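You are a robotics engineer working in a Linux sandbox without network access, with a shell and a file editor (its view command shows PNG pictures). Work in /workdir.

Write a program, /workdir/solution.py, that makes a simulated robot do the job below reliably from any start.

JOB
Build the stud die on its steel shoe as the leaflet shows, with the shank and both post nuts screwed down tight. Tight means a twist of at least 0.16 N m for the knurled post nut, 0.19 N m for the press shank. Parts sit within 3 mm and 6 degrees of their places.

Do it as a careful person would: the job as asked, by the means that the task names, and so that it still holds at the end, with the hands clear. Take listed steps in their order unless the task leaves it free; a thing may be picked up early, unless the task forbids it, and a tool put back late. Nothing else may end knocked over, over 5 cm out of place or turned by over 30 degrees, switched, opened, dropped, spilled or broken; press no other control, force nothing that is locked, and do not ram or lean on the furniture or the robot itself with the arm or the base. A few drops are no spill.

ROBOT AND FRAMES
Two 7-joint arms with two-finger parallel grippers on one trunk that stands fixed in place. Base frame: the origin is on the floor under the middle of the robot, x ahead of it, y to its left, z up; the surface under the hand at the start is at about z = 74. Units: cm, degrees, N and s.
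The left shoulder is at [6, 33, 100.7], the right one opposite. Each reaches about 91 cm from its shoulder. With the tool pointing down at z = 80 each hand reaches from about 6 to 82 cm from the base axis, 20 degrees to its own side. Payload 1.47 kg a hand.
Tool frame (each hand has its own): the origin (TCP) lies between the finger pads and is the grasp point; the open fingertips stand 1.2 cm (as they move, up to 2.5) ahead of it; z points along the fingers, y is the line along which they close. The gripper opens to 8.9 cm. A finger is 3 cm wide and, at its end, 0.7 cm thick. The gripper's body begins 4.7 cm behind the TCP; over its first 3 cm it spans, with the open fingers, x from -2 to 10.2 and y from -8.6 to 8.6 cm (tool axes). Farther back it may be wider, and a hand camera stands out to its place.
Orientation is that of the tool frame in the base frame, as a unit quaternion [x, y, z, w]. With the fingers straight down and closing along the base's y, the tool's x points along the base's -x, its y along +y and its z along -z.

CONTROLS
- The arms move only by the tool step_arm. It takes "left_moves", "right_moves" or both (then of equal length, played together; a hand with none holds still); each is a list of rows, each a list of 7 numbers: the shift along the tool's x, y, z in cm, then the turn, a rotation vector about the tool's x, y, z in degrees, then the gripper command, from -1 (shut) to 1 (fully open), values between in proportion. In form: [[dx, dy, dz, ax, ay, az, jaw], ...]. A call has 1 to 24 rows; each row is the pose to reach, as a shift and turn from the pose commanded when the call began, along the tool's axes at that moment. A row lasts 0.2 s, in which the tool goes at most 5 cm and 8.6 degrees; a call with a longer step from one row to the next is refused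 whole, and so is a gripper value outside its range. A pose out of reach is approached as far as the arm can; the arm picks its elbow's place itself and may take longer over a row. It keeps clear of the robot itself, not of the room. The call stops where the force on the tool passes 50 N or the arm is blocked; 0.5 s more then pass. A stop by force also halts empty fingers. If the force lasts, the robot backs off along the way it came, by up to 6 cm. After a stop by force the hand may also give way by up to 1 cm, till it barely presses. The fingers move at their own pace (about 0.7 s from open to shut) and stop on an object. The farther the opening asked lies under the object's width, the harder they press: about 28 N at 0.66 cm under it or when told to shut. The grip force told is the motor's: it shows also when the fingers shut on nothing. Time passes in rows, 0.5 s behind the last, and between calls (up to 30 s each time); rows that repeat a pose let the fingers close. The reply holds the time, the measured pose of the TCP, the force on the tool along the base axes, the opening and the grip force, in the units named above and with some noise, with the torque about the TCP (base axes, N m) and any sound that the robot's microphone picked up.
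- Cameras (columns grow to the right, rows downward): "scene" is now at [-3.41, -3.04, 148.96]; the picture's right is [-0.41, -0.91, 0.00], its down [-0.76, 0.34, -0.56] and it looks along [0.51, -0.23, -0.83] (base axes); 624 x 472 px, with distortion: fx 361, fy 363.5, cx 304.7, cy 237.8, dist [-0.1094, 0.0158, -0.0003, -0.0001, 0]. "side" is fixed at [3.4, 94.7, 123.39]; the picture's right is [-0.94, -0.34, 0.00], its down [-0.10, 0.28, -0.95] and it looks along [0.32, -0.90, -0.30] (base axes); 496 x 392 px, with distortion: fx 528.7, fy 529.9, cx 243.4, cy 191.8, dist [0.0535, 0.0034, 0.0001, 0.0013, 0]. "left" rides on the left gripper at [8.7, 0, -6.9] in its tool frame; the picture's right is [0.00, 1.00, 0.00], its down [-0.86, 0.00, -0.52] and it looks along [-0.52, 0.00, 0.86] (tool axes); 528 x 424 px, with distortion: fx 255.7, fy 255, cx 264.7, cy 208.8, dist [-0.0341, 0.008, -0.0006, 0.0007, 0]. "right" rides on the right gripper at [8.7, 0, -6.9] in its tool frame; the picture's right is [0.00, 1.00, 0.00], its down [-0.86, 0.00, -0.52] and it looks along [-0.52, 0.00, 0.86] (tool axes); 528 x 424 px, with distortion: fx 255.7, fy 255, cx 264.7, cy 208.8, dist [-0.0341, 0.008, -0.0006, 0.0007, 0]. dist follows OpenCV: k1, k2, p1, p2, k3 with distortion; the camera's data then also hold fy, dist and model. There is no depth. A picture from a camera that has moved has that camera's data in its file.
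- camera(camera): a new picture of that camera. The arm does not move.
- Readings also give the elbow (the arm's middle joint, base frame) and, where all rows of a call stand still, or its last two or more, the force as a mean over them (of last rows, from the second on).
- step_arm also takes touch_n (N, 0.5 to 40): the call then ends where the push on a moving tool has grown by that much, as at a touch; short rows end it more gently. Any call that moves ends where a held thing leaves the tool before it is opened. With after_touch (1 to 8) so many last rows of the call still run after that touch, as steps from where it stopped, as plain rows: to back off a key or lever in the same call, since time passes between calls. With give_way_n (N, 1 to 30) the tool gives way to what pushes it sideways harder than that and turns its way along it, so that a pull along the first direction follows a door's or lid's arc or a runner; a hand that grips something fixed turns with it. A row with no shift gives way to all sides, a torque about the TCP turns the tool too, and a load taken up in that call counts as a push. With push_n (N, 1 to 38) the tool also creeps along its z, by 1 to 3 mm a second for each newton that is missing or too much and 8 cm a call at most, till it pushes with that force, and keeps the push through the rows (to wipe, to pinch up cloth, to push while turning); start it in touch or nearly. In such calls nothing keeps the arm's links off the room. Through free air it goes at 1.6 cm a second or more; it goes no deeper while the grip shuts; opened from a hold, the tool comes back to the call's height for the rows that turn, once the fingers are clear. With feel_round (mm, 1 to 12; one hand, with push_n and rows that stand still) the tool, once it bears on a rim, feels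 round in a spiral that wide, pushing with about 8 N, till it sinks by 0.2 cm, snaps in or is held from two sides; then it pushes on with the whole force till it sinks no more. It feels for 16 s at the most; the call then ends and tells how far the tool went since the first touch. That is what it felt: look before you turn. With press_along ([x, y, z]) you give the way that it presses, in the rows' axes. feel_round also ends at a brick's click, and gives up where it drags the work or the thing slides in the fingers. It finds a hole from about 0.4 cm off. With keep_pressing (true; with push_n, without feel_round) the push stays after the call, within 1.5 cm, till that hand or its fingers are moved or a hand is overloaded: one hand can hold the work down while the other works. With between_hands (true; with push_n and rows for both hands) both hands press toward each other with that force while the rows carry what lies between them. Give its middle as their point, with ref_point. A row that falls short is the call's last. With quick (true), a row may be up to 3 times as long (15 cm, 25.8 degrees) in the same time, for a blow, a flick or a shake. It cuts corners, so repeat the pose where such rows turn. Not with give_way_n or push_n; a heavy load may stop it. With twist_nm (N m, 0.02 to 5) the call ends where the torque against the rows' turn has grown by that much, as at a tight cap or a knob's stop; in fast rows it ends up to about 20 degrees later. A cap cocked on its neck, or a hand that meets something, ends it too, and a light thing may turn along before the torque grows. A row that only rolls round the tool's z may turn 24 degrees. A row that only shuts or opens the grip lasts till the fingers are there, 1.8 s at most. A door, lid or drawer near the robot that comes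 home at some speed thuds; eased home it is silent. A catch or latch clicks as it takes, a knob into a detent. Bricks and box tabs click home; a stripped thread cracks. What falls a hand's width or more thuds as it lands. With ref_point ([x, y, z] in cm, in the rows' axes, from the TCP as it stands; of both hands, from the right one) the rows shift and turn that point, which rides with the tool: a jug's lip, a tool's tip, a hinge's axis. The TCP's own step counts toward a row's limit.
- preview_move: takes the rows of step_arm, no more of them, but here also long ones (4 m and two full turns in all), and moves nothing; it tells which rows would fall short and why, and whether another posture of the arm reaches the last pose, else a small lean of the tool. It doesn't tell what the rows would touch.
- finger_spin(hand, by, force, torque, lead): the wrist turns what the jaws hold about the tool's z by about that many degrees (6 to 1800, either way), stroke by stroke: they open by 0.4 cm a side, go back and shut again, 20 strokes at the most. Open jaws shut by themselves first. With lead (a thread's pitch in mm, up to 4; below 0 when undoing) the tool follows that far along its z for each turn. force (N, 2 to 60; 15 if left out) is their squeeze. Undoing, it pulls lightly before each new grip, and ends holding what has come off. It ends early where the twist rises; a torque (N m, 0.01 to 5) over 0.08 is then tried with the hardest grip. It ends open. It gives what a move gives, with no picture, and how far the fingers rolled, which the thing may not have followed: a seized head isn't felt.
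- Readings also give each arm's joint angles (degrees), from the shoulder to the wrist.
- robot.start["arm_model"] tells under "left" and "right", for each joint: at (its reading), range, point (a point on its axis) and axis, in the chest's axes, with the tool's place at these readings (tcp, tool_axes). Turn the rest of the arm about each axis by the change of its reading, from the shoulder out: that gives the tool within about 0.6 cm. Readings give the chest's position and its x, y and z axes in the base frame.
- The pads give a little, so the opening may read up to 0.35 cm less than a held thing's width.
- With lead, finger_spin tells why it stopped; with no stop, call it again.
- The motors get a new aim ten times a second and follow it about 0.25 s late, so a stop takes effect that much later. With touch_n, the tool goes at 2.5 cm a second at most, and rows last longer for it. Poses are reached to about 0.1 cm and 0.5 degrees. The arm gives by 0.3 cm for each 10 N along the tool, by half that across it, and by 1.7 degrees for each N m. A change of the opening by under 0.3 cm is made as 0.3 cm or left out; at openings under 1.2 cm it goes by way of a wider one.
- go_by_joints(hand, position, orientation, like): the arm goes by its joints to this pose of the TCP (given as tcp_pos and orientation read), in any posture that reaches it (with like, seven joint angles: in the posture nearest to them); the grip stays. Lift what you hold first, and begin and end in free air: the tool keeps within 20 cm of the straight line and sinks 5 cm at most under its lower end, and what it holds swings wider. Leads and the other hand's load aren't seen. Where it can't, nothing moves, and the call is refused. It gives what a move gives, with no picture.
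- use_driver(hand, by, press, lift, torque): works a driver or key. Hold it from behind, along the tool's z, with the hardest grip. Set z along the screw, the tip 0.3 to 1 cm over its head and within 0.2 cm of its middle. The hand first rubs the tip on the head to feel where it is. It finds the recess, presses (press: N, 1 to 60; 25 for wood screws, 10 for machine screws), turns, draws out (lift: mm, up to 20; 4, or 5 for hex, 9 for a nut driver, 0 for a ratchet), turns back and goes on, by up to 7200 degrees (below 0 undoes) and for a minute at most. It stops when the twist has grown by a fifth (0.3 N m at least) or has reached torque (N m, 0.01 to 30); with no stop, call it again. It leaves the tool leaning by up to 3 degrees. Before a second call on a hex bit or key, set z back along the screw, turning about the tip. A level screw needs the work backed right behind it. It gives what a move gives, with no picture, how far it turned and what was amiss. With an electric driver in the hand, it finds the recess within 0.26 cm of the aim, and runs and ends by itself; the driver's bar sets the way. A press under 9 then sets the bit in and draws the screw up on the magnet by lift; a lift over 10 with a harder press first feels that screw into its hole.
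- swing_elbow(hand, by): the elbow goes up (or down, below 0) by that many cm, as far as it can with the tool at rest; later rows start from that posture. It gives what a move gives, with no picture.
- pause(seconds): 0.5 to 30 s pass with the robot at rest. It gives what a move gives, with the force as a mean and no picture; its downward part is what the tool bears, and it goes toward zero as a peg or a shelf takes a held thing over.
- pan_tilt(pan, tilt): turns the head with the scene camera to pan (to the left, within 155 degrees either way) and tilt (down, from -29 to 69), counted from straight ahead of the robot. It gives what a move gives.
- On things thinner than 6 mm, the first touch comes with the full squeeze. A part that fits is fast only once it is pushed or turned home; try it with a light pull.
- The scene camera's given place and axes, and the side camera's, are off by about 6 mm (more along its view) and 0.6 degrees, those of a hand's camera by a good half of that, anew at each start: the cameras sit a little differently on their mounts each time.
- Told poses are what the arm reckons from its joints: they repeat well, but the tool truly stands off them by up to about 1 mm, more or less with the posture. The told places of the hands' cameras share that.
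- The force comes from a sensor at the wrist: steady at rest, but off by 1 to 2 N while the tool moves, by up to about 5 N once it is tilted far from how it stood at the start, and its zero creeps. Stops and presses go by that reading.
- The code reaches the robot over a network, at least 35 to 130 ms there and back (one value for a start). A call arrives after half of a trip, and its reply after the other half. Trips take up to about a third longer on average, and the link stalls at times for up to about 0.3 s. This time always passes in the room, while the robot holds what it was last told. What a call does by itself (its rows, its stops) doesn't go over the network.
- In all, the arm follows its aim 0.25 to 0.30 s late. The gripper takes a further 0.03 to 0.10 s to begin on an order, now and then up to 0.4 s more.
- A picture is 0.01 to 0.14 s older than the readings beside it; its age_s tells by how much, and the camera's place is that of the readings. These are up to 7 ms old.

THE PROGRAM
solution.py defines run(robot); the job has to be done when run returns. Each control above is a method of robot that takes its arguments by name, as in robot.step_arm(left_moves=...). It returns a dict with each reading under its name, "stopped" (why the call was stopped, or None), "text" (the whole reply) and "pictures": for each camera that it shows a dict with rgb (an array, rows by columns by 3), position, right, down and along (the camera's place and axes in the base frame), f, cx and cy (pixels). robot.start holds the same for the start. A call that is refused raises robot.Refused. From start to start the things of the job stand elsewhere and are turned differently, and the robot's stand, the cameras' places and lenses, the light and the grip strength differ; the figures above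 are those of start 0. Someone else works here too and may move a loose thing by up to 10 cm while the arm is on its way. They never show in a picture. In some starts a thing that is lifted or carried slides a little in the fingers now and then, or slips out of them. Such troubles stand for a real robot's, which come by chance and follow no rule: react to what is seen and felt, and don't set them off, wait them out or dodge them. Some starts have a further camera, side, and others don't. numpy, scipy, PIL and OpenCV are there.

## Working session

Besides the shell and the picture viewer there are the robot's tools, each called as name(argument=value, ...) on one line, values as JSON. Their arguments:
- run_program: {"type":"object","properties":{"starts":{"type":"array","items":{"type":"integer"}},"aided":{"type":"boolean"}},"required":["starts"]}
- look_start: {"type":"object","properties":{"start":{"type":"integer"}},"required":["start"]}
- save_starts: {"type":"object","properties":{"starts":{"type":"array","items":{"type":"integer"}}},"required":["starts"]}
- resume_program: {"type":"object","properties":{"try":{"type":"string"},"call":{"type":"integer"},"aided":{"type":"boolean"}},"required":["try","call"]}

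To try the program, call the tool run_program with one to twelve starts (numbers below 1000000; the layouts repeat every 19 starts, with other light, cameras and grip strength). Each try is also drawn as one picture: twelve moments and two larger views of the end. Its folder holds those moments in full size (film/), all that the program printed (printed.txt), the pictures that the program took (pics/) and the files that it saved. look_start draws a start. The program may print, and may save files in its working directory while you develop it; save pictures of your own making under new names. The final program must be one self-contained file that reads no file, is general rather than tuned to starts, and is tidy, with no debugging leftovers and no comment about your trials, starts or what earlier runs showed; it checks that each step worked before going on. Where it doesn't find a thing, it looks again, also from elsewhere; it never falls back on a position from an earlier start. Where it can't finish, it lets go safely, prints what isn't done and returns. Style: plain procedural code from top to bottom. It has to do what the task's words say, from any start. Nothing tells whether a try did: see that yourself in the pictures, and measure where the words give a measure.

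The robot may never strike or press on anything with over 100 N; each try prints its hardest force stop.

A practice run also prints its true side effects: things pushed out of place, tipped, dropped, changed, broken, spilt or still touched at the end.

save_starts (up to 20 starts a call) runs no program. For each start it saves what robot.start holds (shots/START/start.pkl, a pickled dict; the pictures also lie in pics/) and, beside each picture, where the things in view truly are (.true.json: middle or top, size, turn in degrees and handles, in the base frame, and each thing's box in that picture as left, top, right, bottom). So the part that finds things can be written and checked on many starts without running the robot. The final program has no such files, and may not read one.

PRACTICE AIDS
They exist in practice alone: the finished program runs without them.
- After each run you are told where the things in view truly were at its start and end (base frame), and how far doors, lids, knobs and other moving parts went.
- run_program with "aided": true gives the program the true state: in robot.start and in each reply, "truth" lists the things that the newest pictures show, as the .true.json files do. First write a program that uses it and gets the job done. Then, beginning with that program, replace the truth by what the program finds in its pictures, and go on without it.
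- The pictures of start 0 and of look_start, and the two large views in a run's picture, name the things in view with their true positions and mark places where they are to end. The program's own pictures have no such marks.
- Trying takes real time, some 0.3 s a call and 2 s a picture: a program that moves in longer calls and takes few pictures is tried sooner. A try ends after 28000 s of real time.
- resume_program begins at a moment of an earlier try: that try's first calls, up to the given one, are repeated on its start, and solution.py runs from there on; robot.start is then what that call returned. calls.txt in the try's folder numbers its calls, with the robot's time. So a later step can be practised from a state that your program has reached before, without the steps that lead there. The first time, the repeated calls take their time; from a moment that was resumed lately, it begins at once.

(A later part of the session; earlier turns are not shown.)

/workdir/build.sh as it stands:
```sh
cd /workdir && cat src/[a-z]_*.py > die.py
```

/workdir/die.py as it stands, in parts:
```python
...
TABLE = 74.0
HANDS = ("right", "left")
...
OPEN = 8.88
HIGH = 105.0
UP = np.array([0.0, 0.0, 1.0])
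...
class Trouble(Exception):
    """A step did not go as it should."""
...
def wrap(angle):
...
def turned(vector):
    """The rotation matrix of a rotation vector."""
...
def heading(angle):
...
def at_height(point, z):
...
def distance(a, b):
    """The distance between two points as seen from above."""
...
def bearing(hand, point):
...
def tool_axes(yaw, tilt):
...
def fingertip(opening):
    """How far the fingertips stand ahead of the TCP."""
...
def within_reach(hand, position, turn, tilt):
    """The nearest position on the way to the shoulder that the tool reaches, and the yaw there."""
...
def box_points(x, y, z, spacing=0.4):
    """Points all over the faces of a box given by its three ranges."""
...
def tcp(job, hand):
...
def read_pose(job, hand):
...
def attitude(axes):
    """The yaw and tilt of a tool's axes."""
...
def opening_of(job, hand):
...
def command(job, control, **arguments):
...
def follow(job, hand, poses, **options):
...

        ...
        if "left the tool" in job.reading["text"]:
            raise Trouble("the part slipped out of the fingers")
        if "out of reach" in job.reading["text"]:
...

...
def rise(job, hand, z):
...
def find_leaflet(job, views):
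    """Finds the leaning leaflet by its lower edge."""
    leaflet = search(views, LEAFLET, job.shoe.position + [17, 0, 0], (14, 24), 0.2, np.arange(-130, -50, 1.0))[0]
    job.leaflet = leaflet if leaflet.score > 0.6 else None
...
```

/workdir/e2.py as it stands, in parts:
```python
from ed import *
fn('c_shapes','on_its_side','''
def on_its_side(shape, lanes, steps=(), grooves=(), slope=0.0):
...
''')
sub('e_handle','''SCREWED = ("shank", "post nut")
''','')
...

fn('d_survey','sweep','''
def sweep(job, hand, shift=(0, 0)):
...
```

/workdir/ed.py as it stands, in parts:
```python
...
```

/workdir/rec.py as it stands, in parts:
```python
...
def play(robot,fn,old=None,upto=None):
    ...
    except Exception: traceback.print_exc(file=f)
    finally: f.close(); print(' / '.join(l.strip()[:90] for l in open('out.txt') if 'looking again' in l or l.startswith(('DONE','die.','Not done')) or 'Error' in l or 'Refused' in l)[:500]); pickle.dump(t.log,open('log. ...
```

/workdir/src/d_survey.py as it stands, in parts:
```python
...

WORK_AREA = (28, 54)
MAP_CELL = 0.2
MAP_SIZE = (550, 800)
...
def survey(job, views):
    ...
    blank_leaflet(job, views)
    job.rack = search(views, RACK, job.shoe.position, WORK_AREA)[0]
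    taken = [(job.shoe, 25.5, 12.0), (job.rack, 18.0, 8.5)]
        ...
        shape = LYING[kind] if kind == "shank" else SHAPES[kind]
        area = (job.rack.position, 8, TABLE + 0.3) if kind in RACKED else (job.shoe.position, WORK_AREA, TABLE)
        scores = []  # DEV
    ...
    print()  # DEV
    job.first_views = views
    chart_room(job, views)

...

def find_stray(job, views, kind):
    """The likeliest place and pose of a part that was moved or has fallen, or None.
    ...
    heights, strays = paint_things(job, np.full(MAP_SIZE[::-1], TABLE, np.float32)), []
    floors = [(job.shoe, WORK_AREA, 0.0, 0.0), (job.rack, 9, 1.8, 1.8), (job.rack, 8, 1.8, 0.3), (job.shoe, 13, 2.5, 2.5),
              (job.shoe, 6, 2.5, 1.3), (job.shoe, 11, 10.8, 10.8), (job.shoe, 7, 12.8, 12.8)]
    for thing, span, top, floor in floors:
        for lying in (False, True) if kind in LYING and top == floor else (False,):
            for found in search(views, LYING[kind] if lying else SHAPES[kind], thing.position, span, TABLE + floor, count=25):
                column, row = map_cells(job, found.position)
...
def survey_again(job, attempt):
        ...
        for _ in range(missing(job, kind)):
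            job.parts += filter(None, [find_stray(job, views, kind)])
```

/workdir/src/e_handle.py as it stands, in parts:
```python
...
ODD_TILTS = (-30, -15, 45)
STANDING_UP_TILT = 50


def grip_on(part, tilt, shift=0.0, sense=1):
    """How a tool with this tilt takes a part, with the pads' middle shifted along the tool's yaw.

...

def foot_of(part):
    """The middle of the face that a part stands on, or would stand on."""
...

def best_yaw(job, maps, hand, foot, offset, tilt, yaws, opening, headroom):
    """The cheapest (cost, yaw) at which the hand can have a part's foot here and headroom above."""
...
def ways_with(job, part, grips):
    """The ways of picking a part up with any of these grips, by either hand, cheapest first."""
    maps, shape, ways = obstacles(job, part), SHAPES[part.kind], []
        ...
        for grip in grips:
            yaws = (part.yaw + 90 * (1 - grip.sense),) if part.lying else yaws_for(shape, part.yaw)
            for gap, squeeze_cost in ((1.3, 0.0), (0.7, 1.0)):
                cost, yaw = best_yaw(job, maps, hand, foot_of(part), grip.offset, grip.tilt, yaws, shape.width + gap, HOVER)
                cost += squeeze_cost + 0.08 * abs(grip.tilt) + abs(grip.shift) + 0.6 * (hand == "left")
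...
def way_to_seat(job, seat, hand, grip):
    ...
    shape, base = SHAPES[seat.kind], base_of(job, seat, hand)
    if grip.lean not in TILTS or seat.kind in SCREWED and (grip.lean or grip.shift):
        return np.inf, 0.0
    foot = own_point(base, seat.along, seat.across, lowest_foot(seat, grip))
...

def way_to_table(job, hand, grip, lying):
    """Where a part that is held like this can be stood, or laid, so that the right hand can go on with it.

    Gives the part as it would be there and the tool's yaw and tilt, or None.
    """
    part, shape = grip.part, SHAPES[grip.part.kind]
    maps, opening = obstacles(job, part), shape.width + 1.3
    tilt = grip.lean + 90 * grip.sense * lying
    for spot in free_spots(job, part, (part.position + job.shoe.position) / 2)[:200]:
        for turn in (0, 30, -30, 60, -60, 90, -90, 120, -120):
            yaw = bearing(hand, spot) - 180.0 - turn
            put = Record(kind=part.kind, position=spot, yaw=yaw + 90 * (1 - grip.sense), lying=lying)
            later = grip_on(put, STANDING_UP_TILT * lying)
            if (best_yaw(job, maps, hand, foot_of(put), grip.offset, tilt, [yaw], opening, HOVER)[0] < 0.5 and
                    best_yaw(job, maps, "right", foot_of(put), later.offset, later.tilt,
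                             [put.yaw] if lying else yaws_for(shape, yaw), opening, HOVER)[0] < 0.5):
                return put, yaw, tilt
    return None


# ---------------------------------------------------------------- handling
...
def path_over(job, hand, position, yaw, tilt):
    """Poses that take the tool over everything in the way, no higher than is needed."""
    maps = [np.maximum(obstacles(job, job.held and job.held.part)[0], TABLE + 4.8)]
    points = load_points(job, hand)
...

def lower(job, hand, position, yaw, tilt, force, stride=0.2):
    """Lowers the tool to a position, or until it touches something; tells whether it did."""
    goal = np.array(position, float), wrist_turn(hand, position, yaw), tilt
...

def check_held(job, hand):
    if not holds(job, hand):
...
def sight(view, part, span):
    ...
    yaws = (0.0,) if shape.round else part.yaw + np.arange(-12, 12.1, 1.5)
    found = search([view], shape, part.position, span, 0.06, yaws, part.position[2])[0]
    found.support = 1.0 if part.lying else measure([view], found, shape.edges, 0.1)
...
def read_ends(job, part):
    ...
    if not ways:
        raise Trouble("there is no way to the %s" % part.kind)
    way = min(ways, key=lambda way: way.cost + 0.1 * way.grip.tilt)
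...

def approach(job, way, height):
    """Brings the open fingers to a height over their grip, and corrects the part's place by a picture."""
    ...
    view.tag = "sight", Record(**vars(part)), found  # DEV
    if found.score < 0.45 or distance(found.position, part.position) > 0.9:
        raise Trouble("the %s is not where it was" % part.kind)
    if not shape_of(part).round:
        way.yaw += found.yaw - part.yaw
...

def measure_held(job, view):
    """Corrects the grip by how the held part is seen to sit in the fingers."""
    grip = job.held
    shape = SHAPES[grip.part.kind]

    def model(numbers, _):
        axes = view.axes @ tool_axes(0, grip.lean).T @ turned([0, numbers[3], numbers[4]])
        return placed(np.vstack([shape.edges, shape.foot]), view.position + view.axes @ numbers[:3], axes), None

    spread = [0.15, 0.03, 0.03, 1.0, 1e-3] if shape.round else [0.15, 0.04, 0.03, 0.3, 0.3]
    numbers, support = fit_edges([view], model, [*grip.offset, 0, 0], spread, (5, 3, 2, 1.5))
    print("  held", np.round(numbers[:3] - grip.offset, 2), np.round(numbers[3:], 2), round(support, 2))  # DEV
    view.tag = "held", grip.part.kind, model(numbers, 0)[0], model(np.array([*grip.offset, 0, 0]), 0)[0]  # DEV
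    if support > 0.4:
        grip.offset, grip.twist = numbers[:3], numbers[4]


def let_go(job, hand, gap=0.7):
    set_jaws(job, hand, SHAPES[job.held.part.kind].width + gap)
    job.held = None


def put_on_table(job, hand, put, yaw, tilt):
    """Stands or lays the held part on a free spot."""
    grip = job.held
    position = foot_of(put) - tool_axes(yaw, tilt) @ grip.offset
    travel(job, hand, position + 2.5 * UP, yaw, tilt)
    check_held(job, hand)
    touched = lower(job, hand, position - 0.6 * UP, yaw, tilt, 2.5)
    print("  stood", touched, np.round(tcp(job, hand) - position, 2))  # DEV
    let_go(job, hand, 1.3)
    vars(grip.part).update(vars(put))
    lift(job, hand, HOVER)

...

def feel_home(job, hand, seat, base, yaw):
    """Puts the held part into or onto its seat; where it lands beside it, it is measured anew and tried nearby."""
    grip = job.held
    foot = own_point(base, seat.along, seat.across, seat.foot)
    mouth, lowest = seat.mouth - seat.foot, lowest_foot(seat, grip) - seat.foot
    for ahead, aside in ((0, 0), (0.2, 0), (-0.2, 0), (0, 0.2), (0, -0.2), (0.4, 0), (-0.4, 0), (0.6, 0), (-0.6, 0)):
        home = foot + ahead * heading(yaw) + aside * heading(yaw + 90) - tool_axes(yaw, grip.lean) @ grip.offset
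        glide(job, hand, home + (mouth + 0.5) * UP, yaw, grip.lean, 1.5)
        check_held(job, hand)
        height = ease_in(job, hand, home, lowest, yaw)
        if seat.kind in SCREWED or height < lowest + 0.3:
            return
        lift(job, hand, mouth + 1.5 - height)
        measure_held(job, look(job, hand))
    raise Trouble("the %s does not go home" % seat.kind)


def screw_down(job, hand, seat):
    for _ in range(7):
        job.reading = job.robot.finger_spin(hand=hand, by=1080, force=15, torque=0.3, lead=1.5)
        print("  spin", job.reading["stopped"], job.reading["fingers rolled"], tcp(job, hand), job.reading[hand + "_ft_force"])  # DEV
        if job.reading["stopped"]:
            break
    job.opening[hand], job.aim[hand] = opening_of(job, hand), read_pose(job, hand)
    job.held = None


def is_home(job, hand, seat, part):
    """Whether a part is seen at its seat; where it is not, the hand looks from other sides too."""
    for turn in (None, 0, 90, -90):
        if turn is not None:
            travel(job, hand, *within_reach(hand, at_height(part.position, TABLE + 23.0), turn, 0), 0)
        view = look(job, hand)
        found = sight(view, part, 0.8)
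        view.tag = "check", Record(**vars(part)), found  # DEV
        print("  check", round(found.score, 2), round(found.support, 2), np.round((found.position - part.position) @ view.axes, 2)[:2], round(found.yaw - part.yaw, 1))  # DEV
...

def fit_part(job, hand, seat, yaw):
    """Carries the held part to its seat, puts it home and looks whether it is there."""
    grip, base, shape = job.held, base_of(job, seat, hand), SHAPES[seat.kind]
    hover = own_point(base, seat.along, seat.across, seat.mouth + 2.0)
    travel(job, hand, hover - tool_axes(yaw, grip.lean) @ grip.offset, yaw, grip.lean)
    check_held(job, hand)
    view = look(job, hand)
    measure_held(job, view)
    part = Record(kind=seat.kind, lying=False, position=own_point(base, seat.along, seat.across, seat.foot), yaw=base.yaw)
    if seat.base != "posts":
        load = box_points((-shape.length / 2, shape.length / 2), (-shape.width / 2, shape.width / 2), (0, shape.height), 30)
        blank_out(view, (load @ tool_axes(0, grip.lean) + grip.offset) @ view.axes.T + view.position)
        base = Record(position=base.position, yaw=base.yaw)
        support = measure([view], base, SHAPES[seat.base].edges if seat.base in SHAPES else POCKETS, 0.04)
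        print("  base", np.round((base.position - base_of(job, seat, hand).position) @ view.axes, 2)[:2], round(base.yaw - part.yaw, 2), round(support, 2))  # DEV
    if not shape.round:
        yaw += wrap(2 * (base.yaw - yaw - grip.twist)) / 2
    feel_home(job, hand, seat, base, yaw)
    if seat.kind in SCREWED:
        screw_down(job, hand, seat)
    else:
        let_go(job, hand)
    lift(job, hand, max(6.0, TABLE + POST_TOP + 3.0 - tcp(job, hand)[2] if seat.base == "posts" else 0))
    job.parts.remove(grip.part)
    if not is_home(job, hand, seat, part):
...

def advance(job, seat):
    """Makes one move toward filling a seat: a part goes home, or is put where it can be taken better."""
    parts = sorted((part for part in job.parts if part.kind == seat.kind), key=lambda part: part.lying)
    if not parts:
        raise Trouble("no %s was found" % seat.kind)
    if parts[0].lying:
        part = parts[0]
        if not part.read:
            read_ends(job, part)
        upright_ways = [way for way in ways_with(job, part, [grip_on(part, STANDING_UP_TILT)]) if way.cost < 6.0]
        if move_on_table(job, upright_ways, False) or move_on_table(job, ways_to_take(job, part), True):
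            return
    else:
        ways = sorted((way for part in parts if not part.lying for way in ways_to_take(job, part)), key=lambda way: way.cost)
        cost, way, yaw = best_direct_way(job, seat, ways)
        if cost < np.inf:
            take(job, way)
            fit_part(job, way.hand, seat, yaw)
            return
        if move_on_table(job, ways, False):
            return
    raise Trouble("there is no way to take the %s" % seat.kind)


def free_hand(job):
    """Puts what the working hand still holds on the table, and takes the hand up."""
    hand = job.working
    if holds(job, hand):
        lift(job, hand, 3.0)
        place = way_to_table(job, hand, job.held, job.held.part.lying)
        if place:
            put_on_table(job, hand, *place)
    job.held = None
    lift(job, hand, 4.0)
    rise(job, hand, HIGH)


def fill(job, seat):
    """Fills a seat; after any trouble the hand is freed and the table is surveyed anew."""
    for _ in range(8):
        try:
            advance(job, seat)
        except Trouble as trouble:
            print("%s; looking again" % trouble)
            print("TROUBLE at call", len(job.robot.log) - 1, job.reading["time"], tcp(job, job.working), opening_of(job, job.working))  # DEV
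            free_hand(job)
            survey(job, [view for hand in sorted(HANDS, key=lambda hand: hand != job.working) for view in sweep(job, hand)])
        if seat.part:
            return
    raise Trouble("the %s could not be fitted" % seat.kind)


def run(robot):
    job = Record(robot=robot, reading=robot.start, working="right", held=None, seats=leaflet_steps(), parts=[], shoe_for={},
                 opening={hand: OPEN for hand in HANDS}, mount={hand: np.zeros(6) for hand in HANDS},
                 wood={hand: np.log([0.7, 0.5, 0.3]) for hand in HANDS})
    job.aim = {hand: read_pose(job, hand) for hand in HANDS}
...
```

```bash
cd /workdir; cat > e3.py <<'EOF'
from ed import *
sub('d_survey','WORK_AREA = (28, 54)\n','WORK_AREA = (26, 54)\n')
sub('d_survey','''    job.rack = search(views, RACK, job.shoe.position, WORK_AREA)[0]''','''    job.rack = search(views, RACK, job.middle, WORK_AREA)[0]''')
sub('d_survey','''(job.shoe.position, WORK_AREA, TABLE)''','''(job.middle, WORK_AREA, TABLE)''')
sub('d_survey','''    floors = [(job.shoe, WORK_AREA, 0.0, 0.0), (job.rack, 9, 1.8, 1.8), (job.rack, 8, 1.8, 0.3), (job.shoe, 13, 2.5, 2.5),
              (job.shoe, 6, 2.5, 1.3), (job.shoe, 11, 10.8, 10.8), (job.shoe, 7, 12.8, 12.8)]
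    for thing, span, top, floor in floors:''','''    rack, shoe = job.rack.position, job.shoe.position
    for centre, span, top, floor in ((job.middle, WORK_AREA, 0, 0), (rack, 9, 1.8, 1.8), (rack, 8, 1.8, 0.3), (shoe, 13, 2.5, 2.5),
                                     (shoe, 6, 2.5, 1.3), (shoe, 11, 10.8, 10.8), (shoe, 7, 12.8, 12.8)):''')
sub('d_survey','thing.position, span, TABLE + floor','centre, span, TABLE + floor')
sub('d_survey','''    leaflet = search(views, LEAFLET''','''    job.corner, job.middle = job.shoe.position[:2] - (55, 75), job.shoe.position + [3, 0, 0]
    leaflet = search(views, LEAFLET''')
sub('a_base','''            raise Trouble("the part slipped out of the fingers")''','''            job.held = None
            raise Trouble("the part slipped out of the fingers")''')

fn('e_handle','grip_on','''
def toppled(part):
    """How far a part's axis is from upright."""
    return 90.0 - LYING[part.kind].slope if part.lying else 0.0


def foot_of(part):
    """The middle of the face that a part stands on, or would stand on."""
    if not part.lying:
        return part.position
    shape = SHAPES[part.kind]
    raised = shape.width / 2 - 0.77 * shape.height * np.cos(np.radians(toppled(part)))
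    return part.position + raised * UP - shape.height / 2 * heading(part.yaw)


def grip_on(part, tilt, shift=0.0, sense=1):
    """How a tool with this tilt takes a part, with the pads' middle shifted along the tool's yaw.

    A lying part has its top toward the yaw (sense 1) or away from it (-1). In the result, offset is
    the part's foot in the tool frame, and lean is the tool's tilt at which the part is upright.
    """
    shape, axes = SHAPES[part.kind], tool_axes(0, tilt)
    corner = 1.6 * abs(np.sin(np.radians(tilt)))
    if part.lying:
        below = min(foot_of(part)[2] - part.position[2] - 0.2, 1.0)
        tips = np.array([sense * max(0.55 * shape.height, shape.height - 1.9) + shift, 0, corner - below])
    else:
        tips = np.array([shift, 0, max(shape.height - shape.depth, 0.2 + corner)])
    return Record(part=part, tilt=tilt, shift=shift, sense=sense, lean=tilt - sense * toppled(part), twist=0.0,
                  offset=np.array([0, 0, fingertip(shape.width)]) - axes.T @ tips)
''')
s=open('/workdir/src/e_handle.py').read(); i=s.rindex('def foot_of(part):'); k=s.index('def best_yaw'); open('/workdir/src/e_handle.py','w').write(s[:i]+s[k:])
sub('e_handle','''    """The ways of picking a part up with any of these grips, by either hand, cheapest first."""''','''    """The untried ways of picking a part up with any of these grips, by either hand, cheapest first."""''')
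sub('e_handle','''yaws_for(shape, part.yaw)
            for gap''','''yaws_for(shape, part.yaw)
            yaws = [yaw for yaw in yaws if not any(tilt == grip.tilt and abs(wrap(yaw - tried)) < 35 for tilt, tried in part.tries)]
            for gap''')
sub('e_handle','''    if grip.lean not in TILTS or seat.kind in SCREWED and (grip.lean or grip.shift):
''','''    steepest = 0 if seat.kind in SCREWED else 20 if shape.round else 30
    if not 0 <= grip.lean <= steepest or shape.round and grip.shift:
''')
fn('e_handle','way_to_table','''
def way_to_table(job, hand, grip, lying):
    """Where a part that is held like this can be stood, or laid, so that the right hand can go on with it.

    Gives the part as it would be there and the tool's yaw and tilt, or None.
    """
    part, shape = grip.part, SHAPES[grip.part.kind]
    maps, opening = obstacles(job, part), shape.width + 1.3
    for spot in free_spots(job, part, (part.position + job.shoe.position) / 2)[:200]:
        for turn in (0, 30, -30, 60, -60, 90, -90, 120, -120):
            yaw = bearing(hand, spot) - 180.0 - turn
            put = loose(part.kind, Record(position=spot, yaw=yaw + 90 * (1 - grip.sense), score=0.5), lying)
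            tilt, later = grip.lean + grip.sense * toppled(put), grip_on(put, STANDING_UP_TILT * lying)
            if (best_yaw(job, maps, hand, foot_of(put), grip.offset, tilt, [yaw], opening, HOVER)[0] < 0.5 and
                    best_yaw(job, maps, "right", foot_of(put), later.offset, later.tilt,
                             [put.yaw] if lying else yaws_for(shape, yaw), opening, HOVER)[0] < 0.5):
                put.read, put.stray = part.read, True
                return put, yaw, tilt
    return None
''')
sub('e_handle','obstacles(job, job.held and job.held.part)[0]','obstacles(job)[0]')
s=open('/workdir/src/e_handle.py').read()
s=s.replace('lower(job, hand,','feel_toward(job, hand,').replace('"""Lowers the tool to a position, or until it touches something; tells whether it did."""','"""Moves the tool slowly to a position, or until something pushes against it; tells whether it did."""')
open('/workdir/src/e_handle.py','w').write(s)
fn('e_handle','holds','')
fn('e_handle','check_held','''
def holds(job, hand, kind):
    return -0.45 < opening_of(job, hand) - SHAPES[kind].width < 0.25


def check_held(job, hand):
    if not holds(job, hand, job.held.part.kind):
        raise Trouble("the %s is not in the fingers as it was taken" % job.held.part.kind)
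''')
sub('e_handle','''search([view], shape, part.position, span, 0.06, yaws, part.position[2])[0]''','''search([view], shape, part.position, span, part.position[2], yaws, 0.06)[0]''')
sub('e_handle','''    if found.score < 0.45 or distance(found.position, part.position) > 0.9:
        raise Trouble("the %s is not where it was" % part.kind)
''','''    if found.score < min(0.45, 0.6 * part.score) or distance(found.position, part.position) > 0.9:
        raise not_there(job, part)
''')
sub('e_handle','''def approach(job, way, height):''','''def strike_off(job, part):
    job.parts = [other for other in job.parts if other is not part]


def not_there(job, part):
    """Notes that a part was not met where it was taken to be, and gives the trouble that this is."""
    strike_off(job, part)
    job.unseen.append(part)
    return Trouble("the %s is not where it was" % part.kind)


def approach(job, way, height):''')
fn('e_handle','take','''
def close_on(job, way):
    """Looks at a part from close by and grips it."""
    hand, grip, part = way.hand, way.grip, way.grip.part
    part.tries.append((grip.tilt, way.yaw))
    approach(job, way, HOVER)
    axes, opening = tool_axes(way.yaw, grip.tilt), job.opening[hand]
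    position = foot_of(part) - axes @ grip.offset
    glide(job, hand, position + 4.5 * UP, way.yaw, grip.tilt, 2.5)
    if feel_toward(job, hand, position, way.yaw, grip.tilt, 4.0, 0.45) and tcp(job, hand)[2] > position[2] + 0.25:
        raise Trouble("the fingers met something beside the %s" % part.kind)
    print("  down", np.round(axes.T @ (tcp(job, hand) - position), 2), job.reading["stopped"])  # DEV
    grip.offset, grip.yaw = axes.T @ (foot_of(part) - tcp(job, hand)) * [1, 0, 1], way.yaw
    set_jaws(job, hand, 0.0)
    print("  grip", opening_of(job, hand), np.round(grip.offset, 2), job.reading[hand + "_ft_force"], job.reading[hand + "_joint angles"])  # DEV
    if not holds(job, hand, part.kind):
        set_jaws(job, hand, max(opening, opening_of(job, hand) + 0.5))
        raise not_there(job, part)
    job.held = grip
    strike_off(job, part)


def take(job, way):
    """Grips a part and lifts it, unless it is stuck."""
    close_on(job, way)
    if feel_toward(job, way.hand, job.aim[way.hand][0] + 3.0 * UP, way.yaw, way.grip.tilt, 20.0, 0.5):
        let_go(job, way.hand)
        raise Trouble("the %s does not come up" % way.grip.part.kind)
    check_held(job, way.hand)
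''')
fn('e_handle','measure_held','''
def measure_held(job, view):
    """Corrects the grip by how the held part is seen to sit in the fingers; it may have slid down or swung in them."""
    grip = job.held
    shape, level = SHAPES[grip.part.kind], tool_axes(0, grip.lean).T

    def model(numbers, _):
        foot = view.position + view.axes @ (grip.offset + level @ numbers[:3])
        return placed(np.vstack([shape.edges, shape.foot]), foot, view.axes @ level @ turned([0, *numbers[3:]])), None

    fits = []
    for slide in (0.0, 0.3, 0.55, 0.8):
        spread = ([0.05, 0.03, 0.15] if slide else [0.12, 0.03, 0.03]) + ([1.5, 1e-3] if shape.round else [0.3, 0.3])
        numbers, support = fit_edges([view], model, [0, 0, -slide, 0, 0], spread, (4, 3, 2, 1.5))
        fits.append((support - 0.17 * bool(slide), numbers))
    support, numbers = max(fits, key=lambda fit: fit[0])
    print("  held", np.round(numbers[:3], 2), np.round(numbers[3:], 2), [round(f[0], 2) for f in fits])  # DEV
    view.tag = "held", grip.part.kind, model(numbers, 0)[0], model(np.zeros(5), 0)[0]  # DEV
    if support > (0.3 if numbers[2] < -0.2 else 0.4):
        grip.offset, grip.twist = grip.offset + level @ numbers[:3], numbers[4]
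        if abs(numbers[3]) > 2.5:
            grip.lean -= numbers[3]
            if grip.part.kind in SCREWED:
                raise Trouble("the %s sits askew in the fingers" % grip.part.kind)
''')
sub('e_handle','''    vars(grip.part).update(vars(put))
''','''    job.parts.append(put)
''')
fn('e_handle','feel_home','''
def feel_home(job, hand, seat, base, yaw):
    """Puts the held part into or onto its seat; where it stops short, it is measured anew and tried again nearby."""
    grip, foot, mouth = job.held, own_point(base, seat.along, seat.across, seat.foot), seat.mouth - seat.foot
    for attempt, (ahead, aside) in enumerate(((0, 0), (0, 0), (0.2, 0), (-0.2, 0), (0, 0.2), (0, -0.2), (0.4, 0), (-0.4, 0))):
        home = foot + ahead * heading(yaw) + aside * heading(yaw + 90) - tool_axes(yaw, grip.lean) @ grip.offset
        lowest = lowest_foot(seat, grip) - seat.foot
        glide(job, hand, home + (mouth + 0.9) * UP, yaw, grip.lean, 1.5)
        check_held(job, hand)
        height = ease_in(job, hand, home, lowest, yaw)
        if seat.kind in SCREWED or height < max(lowest + 0.3, 0.75 * bool(attempt)):
            return
        lift(job, hand, mouth + 2.0 - height)
        measure_held(job, look(job, hand))
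    raise Trouble("the %s does not go home" % seat.kind)
''')
fn('e_handle','screw_down','''
def screw_down(job, hand, seat):
    """Turns the part that stands on its thread till it is tight, and keeps the fingers at their full depth on it."""
    shape, to_go = SHAPES[seat.kind], THREAD_LENGTH
    for angle in (360, 720, 720, 720, 720, 720):
        command(job, "finger_spin", hand=hand, by=angle, force=15, torque=TIGHT, lead=10 * THREAD_PITCH)
        print("  spin", job.reading["stopped"], job.reading["fingers rolled"], tcp(job, hand), job.reading[hand + "_ft_force"])  # DEV
        job.held, job.opening[hand], job.aim[hand] = None, opening_of(job, hand), read_pose(job, hand)
        seat.fast = "rose to the torque" in str(job.reading["stopped"])
        if seat.fast:
            return
        to_go = max(to_go - THREAD_PITCH * job.reading["fingers rolled"] / 360, 0.0)
        position, axes = job.aim[hand]
        z = seat.foot + to_go + shape.height - shape.depth + fingertip(shape.width)
        if position[2] > z + 0.3:
            feel_toward(job, hand, at_height(position, z), attitude(axes)[0], 0, 4.0)
    raise Trouble("the %s did not get tight" % seat.kind)
''')
sub('e_handle','''STANDING_UP_TILT = 50
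''','''STANDING_UP_TILT = 50
THREAD_PITCH = 0.15
THREAD_LENGTH = 0.92
TIGHT = 0.3
''')
fn('e_handle','is_home','''
def at_home(job, seat, hand):
    """A seat's part as this hand should see it once it is home."""
    base = base_of(job, seat, hand)
    return Record(kind=seat.kind, lying=False, position=own_point(base, seat.along, seat.across, seat.foot), yaw=base.yaw)


def check_seat(job, hand, seat):
    """Takes the open fingers up and off a part, and looks whether it is at its seat."""
    lift(job, hand, max(6.0, TABLE + POST_TOP + 3.0 - tcp(job, hand)[2] if seat.base == "posts" else 0))
    part, view = at_home(job, seat, hand), look(job, hand)
    found = sight(view, part, 0.8)
    view.tag = "check", Record(**vars(part)), found  # DEV
    print("  check", round(found.score, 2), round(found.support, 2), np.round((found.position - part.position) @ view.axes, 2)[:2], round(found.yaw - part.yaw, 1))  # DEV
    if found.score < 0.42 or not fill_seat(seat, part, found):
        raise Trouble("the %s is not seen at its seat" % seat.kind)


def fill_seat(seat, part, found):
    """Counts a seat as filled if what was found there is where its part belongs; tells whether it is."""
    is_round = SHAPES[seat.kind].round
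    if seat.fast and np.linalg.norm(found.position - part.position) < 0.3 and (is_round or abs(found.yaw - part.yaw) < 2.0):
        if not is_round:
            part.position, part.yaw = at_height(found.position, seat.foot), found.yaw
        seat.part = part
    return seat.part is not None


def inspect_seat(job, seat):
    """Looks at a seat from three sides and tells whether a part is there; if it is not home, it is listed as loose."""
    hand, shape = job.working, SHAPES[seat.kind]
    part, views, job.opening[hand] = at_home(job, seat, hand), [], OPEN
    for turn in (-110, 0, 110):
        above = at_height(part.position, max(TABLE + 19.0, seat.mouth + max(shape.height, 2.0) + 6.0))
        travel(job, hand, *within_reach(hand, above, turn, 0), 0)
        views.append(look(job, hand))
    yaws = (0.0,) if shape.round else part.yaw + np.arange(-20, 21, 2.0)
    found = max((search(views, shape, part.position, 0.6, z, yaws)[0] for z in np.arange(seat.foot, seat.mouth + 0.3, 0.25)),
                key=lambda found: found.score)
    numbers, support = fit_edges(views, lambda numbers, _: (placed(shape.edges, numbers[:3], turned([0, 0, numbers[3]])), None),
                                 [*found.position, found.yaw], [0.1, 0.1, 0.2, 1.0])
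    print("  inspect", seat.kind, round(found.score, 2), round(support, 2), np.round(found.position - part.position, 2), np.round(numbers[:3] - part.position, 2), round(numbers[3] - part.yaw, 1))  # DEV
    if found.score < 0.5:
        return False
    found.position, found.yaw = numbers[:3], numbers[3]
    if not fill_seat(seat, part, found):
        job.parts.append(loose(seat.kind, found))
        job.parts[-1].perched = True
    return True
''')
fn('e_handle','fit_part','''
def fit_part(job, hand, seat, yaw):
    """Carries the held part to its seat, puts it home and looks whether it is there."""
    grip, base, shape = job.held, base_of(job, seat, hand), SHAPES[seat.kind]
    seat.visited, hover = True, own_point(base, seat.along, seat.across, seat.mouth + 2.0)
    travel(job, hand, hover - tool_axes(yaw, grip.lean) @ grip.offset, yaw, grip.lean)
    check_held(job, hand)
    view = look(job, hand)
    measure_held(job, view)
    if seat.base != "posts":
        load = box_points((-shape.length / 2, shape.length / 2), (-shape.width / 2, shape.width / 2), (0, shape.height), 30)
        blank_out(view, (load @ tool_axes(0, grip.lean) + grip.offset) @ view.axes.T + view.position)
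        base = Record(position=base.position, yaw=base.yaw)
        support = measure([view], base, SHAPES[seat.base].edges if seat.base in SHAPES else POCKETS, 0.04)
        print("  base", np.round((base.position - base_of(job, seat, hand).position) @ view.axes, 2)[:2], round(base.yaw - base_of(job, seat, hand).yaw, 2), round(support, 2))  # DEV
    if not shape.round:
        yaw += wrap(2 * (base.yaw - yaw - grip.twist)) / 2
    feel_home(job, hand, seat, base, yaw)
    if seat.kind in SCREWED:
        screw_down(job, hand, seat)
    else:
        let_go(job, hand)
    check_seat(job, hand, seat)
''')
fn('e_handle','advance','''
def advance(job, seat):
    """Makes one move toward filling a seat: a part goes home, or is put where it can be taken better."""
    parts = [part for part in job.parts if part.kind == seat.kind]
    if not parts:
        raise Trouble("no %s was found" % seat.kind)
    part = max(parts, key=lambda part: (part.perched, part.stray))
    if part.perched and seat.kind in SCREWED:
        for way in ways_with(job, part, [grip_on(part, 0)])[:1]:
            close_on(job, way)
            screw_down(job, way.hand, seat)
            check_seat(job, way.hand, seat)
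            return
    elif part.lying:
        if not part.read:
            read_ends(job, part)
        upright_ways = [way for way in ways_with(job, part, [grip_on(part, STANDING_UP_TILT)]) if way.cost < 6.0]
        if move_on_table(job, upright_ways, False) or move_on_table(job, ways_to_take(job, part), True):
            return
    else:
        choice = [part] if part.perched or part.stray else [other for other in parts if not other.lying]
        ways = sorted((way for other in choice for way in ways_to_take(job, other)), key=lambda way: way.cost)
        cost, way, yaw = best_direct_way(job, seat, ways)
        if cost < np.inf:
            take(job, way)
            fit_part(job, way.hand, seat, yaw)
            return
        if move_on_table(job, ways, False):
            return
    part.tries.clear()
    raise Trouble("there is no way to take the %s" % seat.kind)
''')
fn('e_handle','free_hand','''
def free_hand(job):
    """Puts what the working hand still holds on the table, and takes the hand up; tells whether it held something."""
    hand, grip = job.working, job.held
    laden = grip is not None and opening_of(job, hand) > 0.6
    if laden:
        place = way_to_table(job, hand, grip, grip.part.lying) or (grip.part, grip.yaw, grip.tilt)
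        put_on_table(job, hand, *place)
    job.held = None
    rise(job, hand, tcp(job, hand)[2] + 4.0)
    rise(job, hand, HIGH)
    return laden


def recover(job, seat, attempt):
    """Frees the hand after a trouble and finds out where the parts are now."""
    if not free_hand(job):
        job.parts = [part for part in job.parts if not part.perched]
        if not (seat.visited and inspect_seat(job, seat)):
            survey_again(job, attempt)
''')
sub('e_handle','''    travel(job, hand, position + 2.5 * UP, yaw, tilt)
    check_held(job, hand)
''','''    travel(job, hand, position + 2.5 * UP, yaw, tilt)
''')
fn('e_handle','fill','''
def fill(job, seat):
    """Fills a seat move by move; each trouble is followed by a recovery."""
    troubles, in_trouble = 0, False
    for _ in range(24):
        try:
            if in_trouble:
                recover(job, seat, troubles - 1)
            else:
                advance(job, seat)
            in_trouble = False
        except Trouble as trouble:
            print("%s; looking again" % trouble)
            print("TROUBLE at call", len(job.robot.log) - 1, job.reading["time"], tcp(job, job.working), opening_of(job, job.working))  # DEV
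            troubles, in_trouble = troubles + 1, True
        if seat.part:
            return
    raise Trouble("the %s could not be fitted" % seat.kind)
''')
fn('e_handle','run','''
def build(job):
    job.shoe, views = find_shoe(job), []
    for hand in HANDS:
        calibrate(job, hand)
        views += sweep(job, hand)
    job.shoe = job.shoe_for["right"]
    survey(job, views)
    if "HOOK" in globals(): return HOOK(job)  # DEV
    for seat in job.seats:
        print(seat.kind, job.reading["time"], "call", len(job.robot.log) - 1)  # DEV
        fill(job, seat)
    park(job, job.working)


def run(robot):
    job = Record(robot=robot, reading=robot.start, working="right", held=None, seats=leaflet_steps(), parts=[], unseen=[],
                 shoe_for={}, opening={hand: OPEN for hand in HANDS}, mount={hand: np.zeros(6) for hand in HANDS},
                 wood={hand: np.log([0.7, 0.5, 0.3]) for hand in HANDS})
    job.aim = {hand: read_pose(job, hand) for hand in HANDS}
    globals()["JOB"] = job  # DEV
    np.set_printoptions(suppress=True, linewidth=200)  # DEV
    try:
        build(job)
    except Trouble as trouble:
        print("Stopping: %s." % trouble)
        with suppress(Trouble):
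            free_hand(job)
    undone = [seat.kind for seat in job.seats if not seat.part]
    print("Not fitted: %s." % ", ".join(undone) if undone else "The die is built, and the shank and both nuts are tight.")
''')
EOF
python3 e3.py && sh build.sh && python3 -c "import die" && python3 -m pyflakes die.py 2>/dev/null; grep -n "fingers rolled" runs/019_start39/out.txt | head -2; grep -n "spin" runs/019_start39/out.txt | head; sed -i "s/l.startswith(('DONE','die.','Not done'))/l.startswith(('DONE','die.','Not fitted','The die','Stopping'))/" rec.py
```

```text
210:  spin None 1050.0 [ 49.94 -19.99  92.38] [0.1, 0.5, -0.5]
211:  spin None 900.0 [ 49.94 -19.92  92.08] [0.8, 0.8, -1.1]
212:  spin the twist at the wrist rose to the torque asked for 244.0 [ 49.96 -19.99  92.  ] [0.7, 1.0, -0.8]
220:  spin None 1060.0 [ 50.01 -11.15  90.76] [0.6, 0.9, -0.7]
221:  spin None 900.0 [ 49.98 -11.17  90.44] [0.6, 1.2, -0.9]
222:  spin the twist at the wrist rose to the torque asked for 353.0 [ 50.   -11.19  90.31] [0.7, 1.3, -0.7]
230:  spin None 1060.0 [ 50.04 -28.78  90.82] [0.8, 1.1, -0.7]
231:  spin None 900.0 [ 49.9  -28.84  90.47] [0.8, 1.2, -0.9]
232:  spin the twist at the wrist rose to the torque asked for 218.0 [ 50.   -28.78  90.39] [0.8, 1.1, -1.0]
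```

```bash
cd /workdir; cat > inject.py <<'EOF'
"""dev: opens the jaws now and then while a part is held, to exercise the recovery; logs seat inspections"""
import numpy as np, copy, die
P=0.25; STATS=True; KINDS=None
class Dropper:
    def __init__(s,tape):
        s.t=tape; s.rng=np.random.default_rng(int(abs(tape.start['right_tcp_pos'][0]*1e2+tape.start['left_tcp_pos'][1]*1e4))+SEED); s.grip=None; s.count={}
    def __getattr__(s,n): return getattr(s.t,n)
    def step_arm(s,**kw):
        job=die.JOB; key=[k for k in kw if k.endswith('_moves')][0]; rows=kw[key]
        if job.held is not None and rows[0][6]==-1:
            kind=job.held.part.kind
            if job.held is not s.grip:
                s.grip=job.held; s.rows=None
                if s.rng.random()<P and s.count.get(kind,0)<2 and not job.held.part.stray and (KINDS is None or kind in KINDS): s.rows=int(s.rng.integers(5,38))
            if s.rows is not None:
                if s.rows<len(rows):
                    last=rows[s.rows][:6]; jaw=(die.SHAPES[kind].width+0.6)/4.44-1
                    r=s.t.step_arm(**{key:rows[:s.rows+1]+[last+[-1]]*1+[last+[jaw]]*4+[last+[-1]]*3}) if s.rows<15 else (s.t.step_arm(**{key:rows[:s.rows+1]}),s.t.step_arm(**{key:[[0]*6+[jaw]]*4+[[0]*6+[-1]]*3}))[1]
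                    s.rows=None; s.count[kind]=s.count.get(kind,0)+1
                    print('INJECT',kind,r[key[:-6]+'_tcp_pos'],r[key[:-6]+'_grip_width']); r=dict(r)
                    if r[key[:-6]+'_grip_width']<0.5: r['text']+=' left the tool'
                    return r
                s.rows-=len(rows)
        return s.t.step_arm(**kw)
SEED=0
def truth(job,kind,n=30):
    T={}
    for nm,k,r in job.robot.log[-n:]:
        if nm=='camera':
            t=r.get('truth',[]); t=t.get('things',[]) if isinstance(t,dict) else t
            for x in t:
                if x['name']==kind: T[tuple(x['centre'])]=x['tilt']
    return T
def hook(job):
    again=die.survey_again
    def survey_again(job,attempt):
        again(job,attempt); print('  truth',truth(job,seat.kind))
    die.survey_again=survey_again
    def stats(seat):
        if not STATS: return
        c=copy.copy(seat); parts=list(job.parts); c.part=None
        try: die.rise(job,job.working,die.tcp(job,job.working)[2]+4); die.inspect_seat(job,c)
        except die.Trouble as e: print('stats',e)
        job.parts=parts
    for seat in job.seats:
        print(seat.kind, job.reading["time"], "call", len(job.robot.log) - 1)
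        if seat.along<=0 and seat.across<=0: print('EMPTY',end=''); stats(seat)
        die.fill(job,seat)
        if seat.along<=0 and seat.across<=0: print('HOME',end=''); stats(seat)
    die.park(job,job.working)
def run(tape):
    die.HOOK=hook; die.run(Dropper(tape))
EOF
cat > solution.py <<'EOF'
import sys; sys.path.insert(0,'/workdir')
import rec, die, inject
def run(robot): rec.play(robot, inject.run)
EOF
cat > t22.py <<'EOF'
# offline: survey on the 19 layouts with the current code
from dv import *
for s in range(19,38,3):
    j=J(s); j.parts=[]; j.seats=leaflet_steps(); j.unseen=[]; j.shoe_for={h:j.shoe for h in HANDS}
    survey(j,j.views); print(s,[k for k in SHAPES if missing(j,k)])
    for seat in j.seats[:1]+j.seats[3:4]:
        ways=sorted((w for p in j.parts if p.kind==seat.kind for w in ways_to_take(j,p)),key=lambda w:w.cost); print(best_direct_way(j,seat,ways)[0],end=' ')
    p=[p for p in j.parts if p.lying][0]; w=ways_with(j,p,[grip_on(p,50)]) or ways_to_take(j,p); print(way_to_table(j,w[0].hand,w[0].grip,w[0].grip.tilt!=50))
    j.parts=[p for p in j.parts if p.kind!='anvil']; import time; t=time.time(); find_stray(j,j.views,'anvil'); print(time.time()-t)
EOF
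python3 t22.py; df -h /workdir | tail -1; du -sh runs tmp
```

```text
plate [92, 40] plate [84, 23] spring [89, 84, 53] pilot [92, 38] nut [93, 91, 61] collar [88, 77, 46] anvil [94, 87, 64] shank [57, 32] dowel [95, 93, 32] pin [94, 94, 93, 92, 51] punch [81, 75, 43] 
19 []
1.1688023688905949 1.1235386315571971 (namespace(position=array([ 63.165, -53.053,  74.   ]), yaw=np.float64(-109.33023684951314), score=0.5, kind='shank', lying=True, read=False, stray=True, perched=False, tries=[]), np.float64(-289.33023684951314), 0.0)
  strays anvil [(False, [40.6, 15.2, 74.0], 0.0, 0.95, 0.95), (False, [34.3, -7.2, 74.0], 0.0, 0.87, 0.87), (False, [49.6, 23.5, 74.0], 0.0, 0.65, 0.65), (False, [59.5, 23.5, 74.0], 0.0, 0.6, 0.6)]
2.6087522506713867
plate [92, 39] plate [87, 29] spring [93, 91, 49] pilot [93, 37] nut [96, 96, 72] collar [87, 81, 53] anvil [82, 76, 62] shank [64, 34] dowel [91, 89, 28] pin [92, 92, 92, 91, 53] punch [76, 73, 44] 
22 []
1.9936115881116474 1.1216386935151728 (namespace(position=array([ 39.99 , -30.882,  74.   ]), yaw=np.float64(-361.9839005095423), score=0.5, kind='shank', lying=False, read=False, stray=True, perched=False, tries=[]), np.float64(-361.9839005095423), -40.0)
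  strays anvil [(False, [74.9, 4.5, 74.0], 0.0, 0.82, 0.82), (False, [67.6, 21.9, 74.0], 0.0, 0.77, 0.77), (False, [54.4, 33.3, 74.0], 0.0, 0.63, 0.63), (False, [64.4, 33.3, 74.0], 0.0, 0.6, 0.6)]
2.646188259124756
plate [92, 39] plate [83, 23] spring [84, 81, 54] pilot [92, 37] nut [96, 91, 69] collar [90, 83, 46] anvil [93, 92, 60] shank [61, 32] dowel [94, 91, 32] pin [93, 93, 92, 91, 52] punch [84, 79, 44] 
25 []
1.1562962630422304 1.1204563538210899 (namespace(position=array([ 40.028, -41.984,  74.   ]), yaw=np.float64(-254.7899996128261), score=0.5, kind='shank', lying=True, read=False, stray=True, perched=False, tries=[]), np.float64(-254.7899996128261), 0.0)
  strays anvil [(False, [55.2, -10.3, 74.0], 0.0, 0.94, 0.94), (False, [70.8, -11.2, 74.0], 0.0, 0.93, 0.93), (False, [54.5, 28.6, 74.0], 0.0, 0.61, 0.61), (False, [64.7, 28.4, 74.0], 0.0, 0.56, 0.56)]
2.6004114151000977
plate [92, 40] plate [86, 24] spring [92, 90, 56] pilot [94, 36] nut [96, 94, 68] collar [90, 82, 42] anvil [92, 91, 61] shank [63, 28] dowel [97, 95, 29] pin [95, 94, 94, 93, 53] punch [83, 76, 43] 
28 []
1.188514199829292 1.81269624518315 (namespace(position=array([ 58.073, -29.004,  74.   ]), yaw=np.float64(-235.61137797602134), score=0.5, kind='shank', lying=False, read=False, stray=True, perched=False, tries=[]), np.float64(-235.61137797602134), -40.0)
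  strays anvil [(False, [63.5, 7.8, 74.0], 0.0, 0.92, 0.92), (False, [79.9, 11.7, 74.0], 0.0, 0.91, 0.91), (False, [64.6, 43.4, 74.0], 0.0, 0.62, 0.62), (False, [74.6, 43.4, 74.0], 0.0, 0.59, 0.59)]
2.868767738342285
plate [89, 39] plate [84, 23] spring [89, 84, 53] pilot [95, 38] nut [97, 95, 69] collar [87, 82, 39] anvil [90, 88, 61] shank [59, 32] dowel [91, 90, 31] pin [94, 94, 94, 93, 52] punch [83, 79, 43] 
31 []
1.1563825998433213 1.1204595488329367 (namespace(position=array([ 52.019, -44.007,  74.   ]), yaw=np.float64(-193.45138248964676), score=0.5, kind='shank', lying=False, read=False, stray=True, perched=False, tries=[]), np.float64(-193.45138248964676), -40.0)
  strays anvil [(False, [63.5, -9.8, 74.0], 0.0, 0.9, 0.9), (False, [66.0, -20.5, 74.0], 0.0, 0.88, 0.88), (False, [54.4, 28.3, 74.0], 0.0, 0.61, 0.61), (False, [64.5, 28.4, 74.0], 0.0, 0.57, 0.57)]
2.5447564125061035
plate [92, 41] plate [82, 23] spring [81, 79, 54] pilot [90, 37] nut [95, 94, 71] collar [86, 82, 44] anvil [94, 91, 62] shank [60, 33] dowel [89, 89, 31] pin [93, 92, 92, 89, 53] punch [82, 75, 43] 
34 []
1.132324361284741 1.12923905596183 (namespace(position=array([ 49.033, -35.984,  74.   ]), yaw=np.float64(-213.9661131503007), score=0.5, kind='shank', lying=False, read=False, stray=True, perched=False, tries=[]), np.float64(-213.9661131503007), -40.0)
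  strays anvil [(False, [52.5, 3.5, 74.0], 0.0, 0.94, 0.94), (False, [63.1, 16.3, 74.0], 0.0, 0.91, 0.91), (False, [49.4, 38.4, 74.0], 0.0, 0.63, 0.63), (False, [59.5, 38.3, 74.0], 0.0, 0.58, 0.58)]
2.6346852779388428
plate [90, 41] plate [83, 22] spring [91, 84, 54] pilot [90, 36] nut [96, 94, 65] collar [89, 89, 49] anvil [93, 92, 64] shank [64, 35] dowel [95, 91, 29] pin [93, 93, 92, 91, 53] punch [84, 82, 44] 
37 []
1.1396694439578003 1.1249910594896708 (namespace(position=array([ 53.001, -40.991,  74.   ]), yaw=np.float64(-69.64878916969153), score=0.5, kind='shank', lying=True, read=False, stray=True, perched=False, tries=[]), np.float64(-249.64878916969153), 0.0)
  strays anvil [(False, [35.7, 23.6, 74.0], 0.0, 0.93, 0.93), (False, [34.5, 12.7, 74.0], 0.0, 0.93, 0.93), (False, [49.4, 33.5, 74.0], 0.0, 0.65, 0.65), (False, [59.4, 33.5, 74.0], 0.0, 0.59, 0.59)]
3.043231964111328
/dev/vda        252G  6.1G   76G   8% /
1.9G	runs
2.7G	tmp
```

```bash
cd /workdir; cat > e4.py <<'EOF'
from ed import *
fn('d_survey','find_stray','''
def merit(job, part):
    """A find's score, less where the first survey showed the same and it was no such part, and for each letdown there."""
    def count_among(others):
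        return sum(other.kind == part.kind and other.lying == part.lying and
                   np.linalg.norm(other.position - part.position) < 1.0 for other in others)

    before = 0.0 if count_among(job.first_parts) else max(score_at(job.first_views, part), 0.0)
    return part.score - 0.5 * before - 0.2 * count_among(job.unseen)


def find_stray(job, views, kind):
    """Searches the table, the rack and the die for a part that was moved or has fallen, and lists the likeliest find."""
    heights, strays = paint_things(job, np.full(MAP_SIZE[::-1], TABLE, np.float32)), []
    rack, shoe = job.rack.position, job.shoe.position
    for centre, span, top, floor in ((job.middle, WORK_AREA, 0, 0), (rack, 9, 1.8, 1.8), (rack, 8, 1.8, 0.3), (shoe, 13, 2.5, 2.5),
                                     (shoe, 6, 2.5, 1.3), (shoe, 11, 10.8, 10.8), (shoe, 7, 12.8, 12.8)):
        for lying in (False, True) if kind in LYING and top == floor else (False,):
            for found in search(views, LYING[kind] if lying else SHAPES[kind], centre, span, TABLE + floor, count=40):
                column, row = map_cells(job, found.position)
                if found.score > 0.38 and abs(heights[row, column] - TABLE - top) < 0.2:
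                    strays.append(loose(kind, found, lying, stray=True))
    print("  strays", kind, [(p.lying, np.round(p.position, 1).tolist(), p.yaw, round(p.score, 2), round(merit(job, p), 2)) for p in sorted(strays, key=lambda p: -merit(job, p))[:4]])  # DEV
    job.parts += sorted(strays, key=lambda part: merit(job, part))[-1:]
''')
sub('d_survey','job.parts += filter(None, [find_stray(job, views, kind)])','find_stray(job, views, kind)')
sub('d_survey','    job.first_views = views\n','    job.first_views, job.first_parts = views, list(job.parts)\n')
fn('c_shapes','loose','''
def loose(kind, found, lying=False, stray=False, perched=False):
    """The record of a part that was found; a stray one has been moved, and a perched one is stuck above its seat.

    read tells whether its top is known from its foot, and tries lists the tool's (tilt, yaw) in attempts to take it.
    """
    return Record(**vars(found), kind=kind, lying=lying, stray=stray, perched=perched, read=kind != "shank", tries=[])
''')
sub('e_handle','''        job.parts.append(loose(seat.kind, found))
        job.parts[-1].perched = True
''','''        job.parts.append(loose(seat.kind, found, perched=True))
''')
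sub('e_handle','''score=0.5), lying)''','''score=0.5), lying, stray=True)''')
sub('e_handle','''put.read, put.stray = part.read, True''','''put.read = part.read''')
fn('e_handle','not_there','''
def let_down(job, part, message):
    """Strikes off a part that could not be had where it was taken to be, and gives the trouble that this is."""
    strike_off(job, part)
    job.unseen.append(part)
    return Trouble("the %s %s" % (part.kind, message))
''')
sub('e_handle','''> 0.9:
        raise not_there(job, part)''','''> 0.9:
        raise let_down(job, part, "is not where it was")''')
sub('e_handle','''        raise not_there(job, part)''','''        raise let_down(job, part, "was not gripped")''')
sub('e_handle','''    part.tries.clear()
    raise Trouble("there is no way to take the %s" % seat.kind)''','''    raise let_down(job, part, "cannot be reached")''')
sub('e_handle','''        raise Trouble("there is no way to the %s" % part.kind)''','''        raise let_down(job, part, "cannot be reached")''')
EOF
python3 e4.py && sh build.sh && python3 -c "import die"
```

```text
(no output)
```

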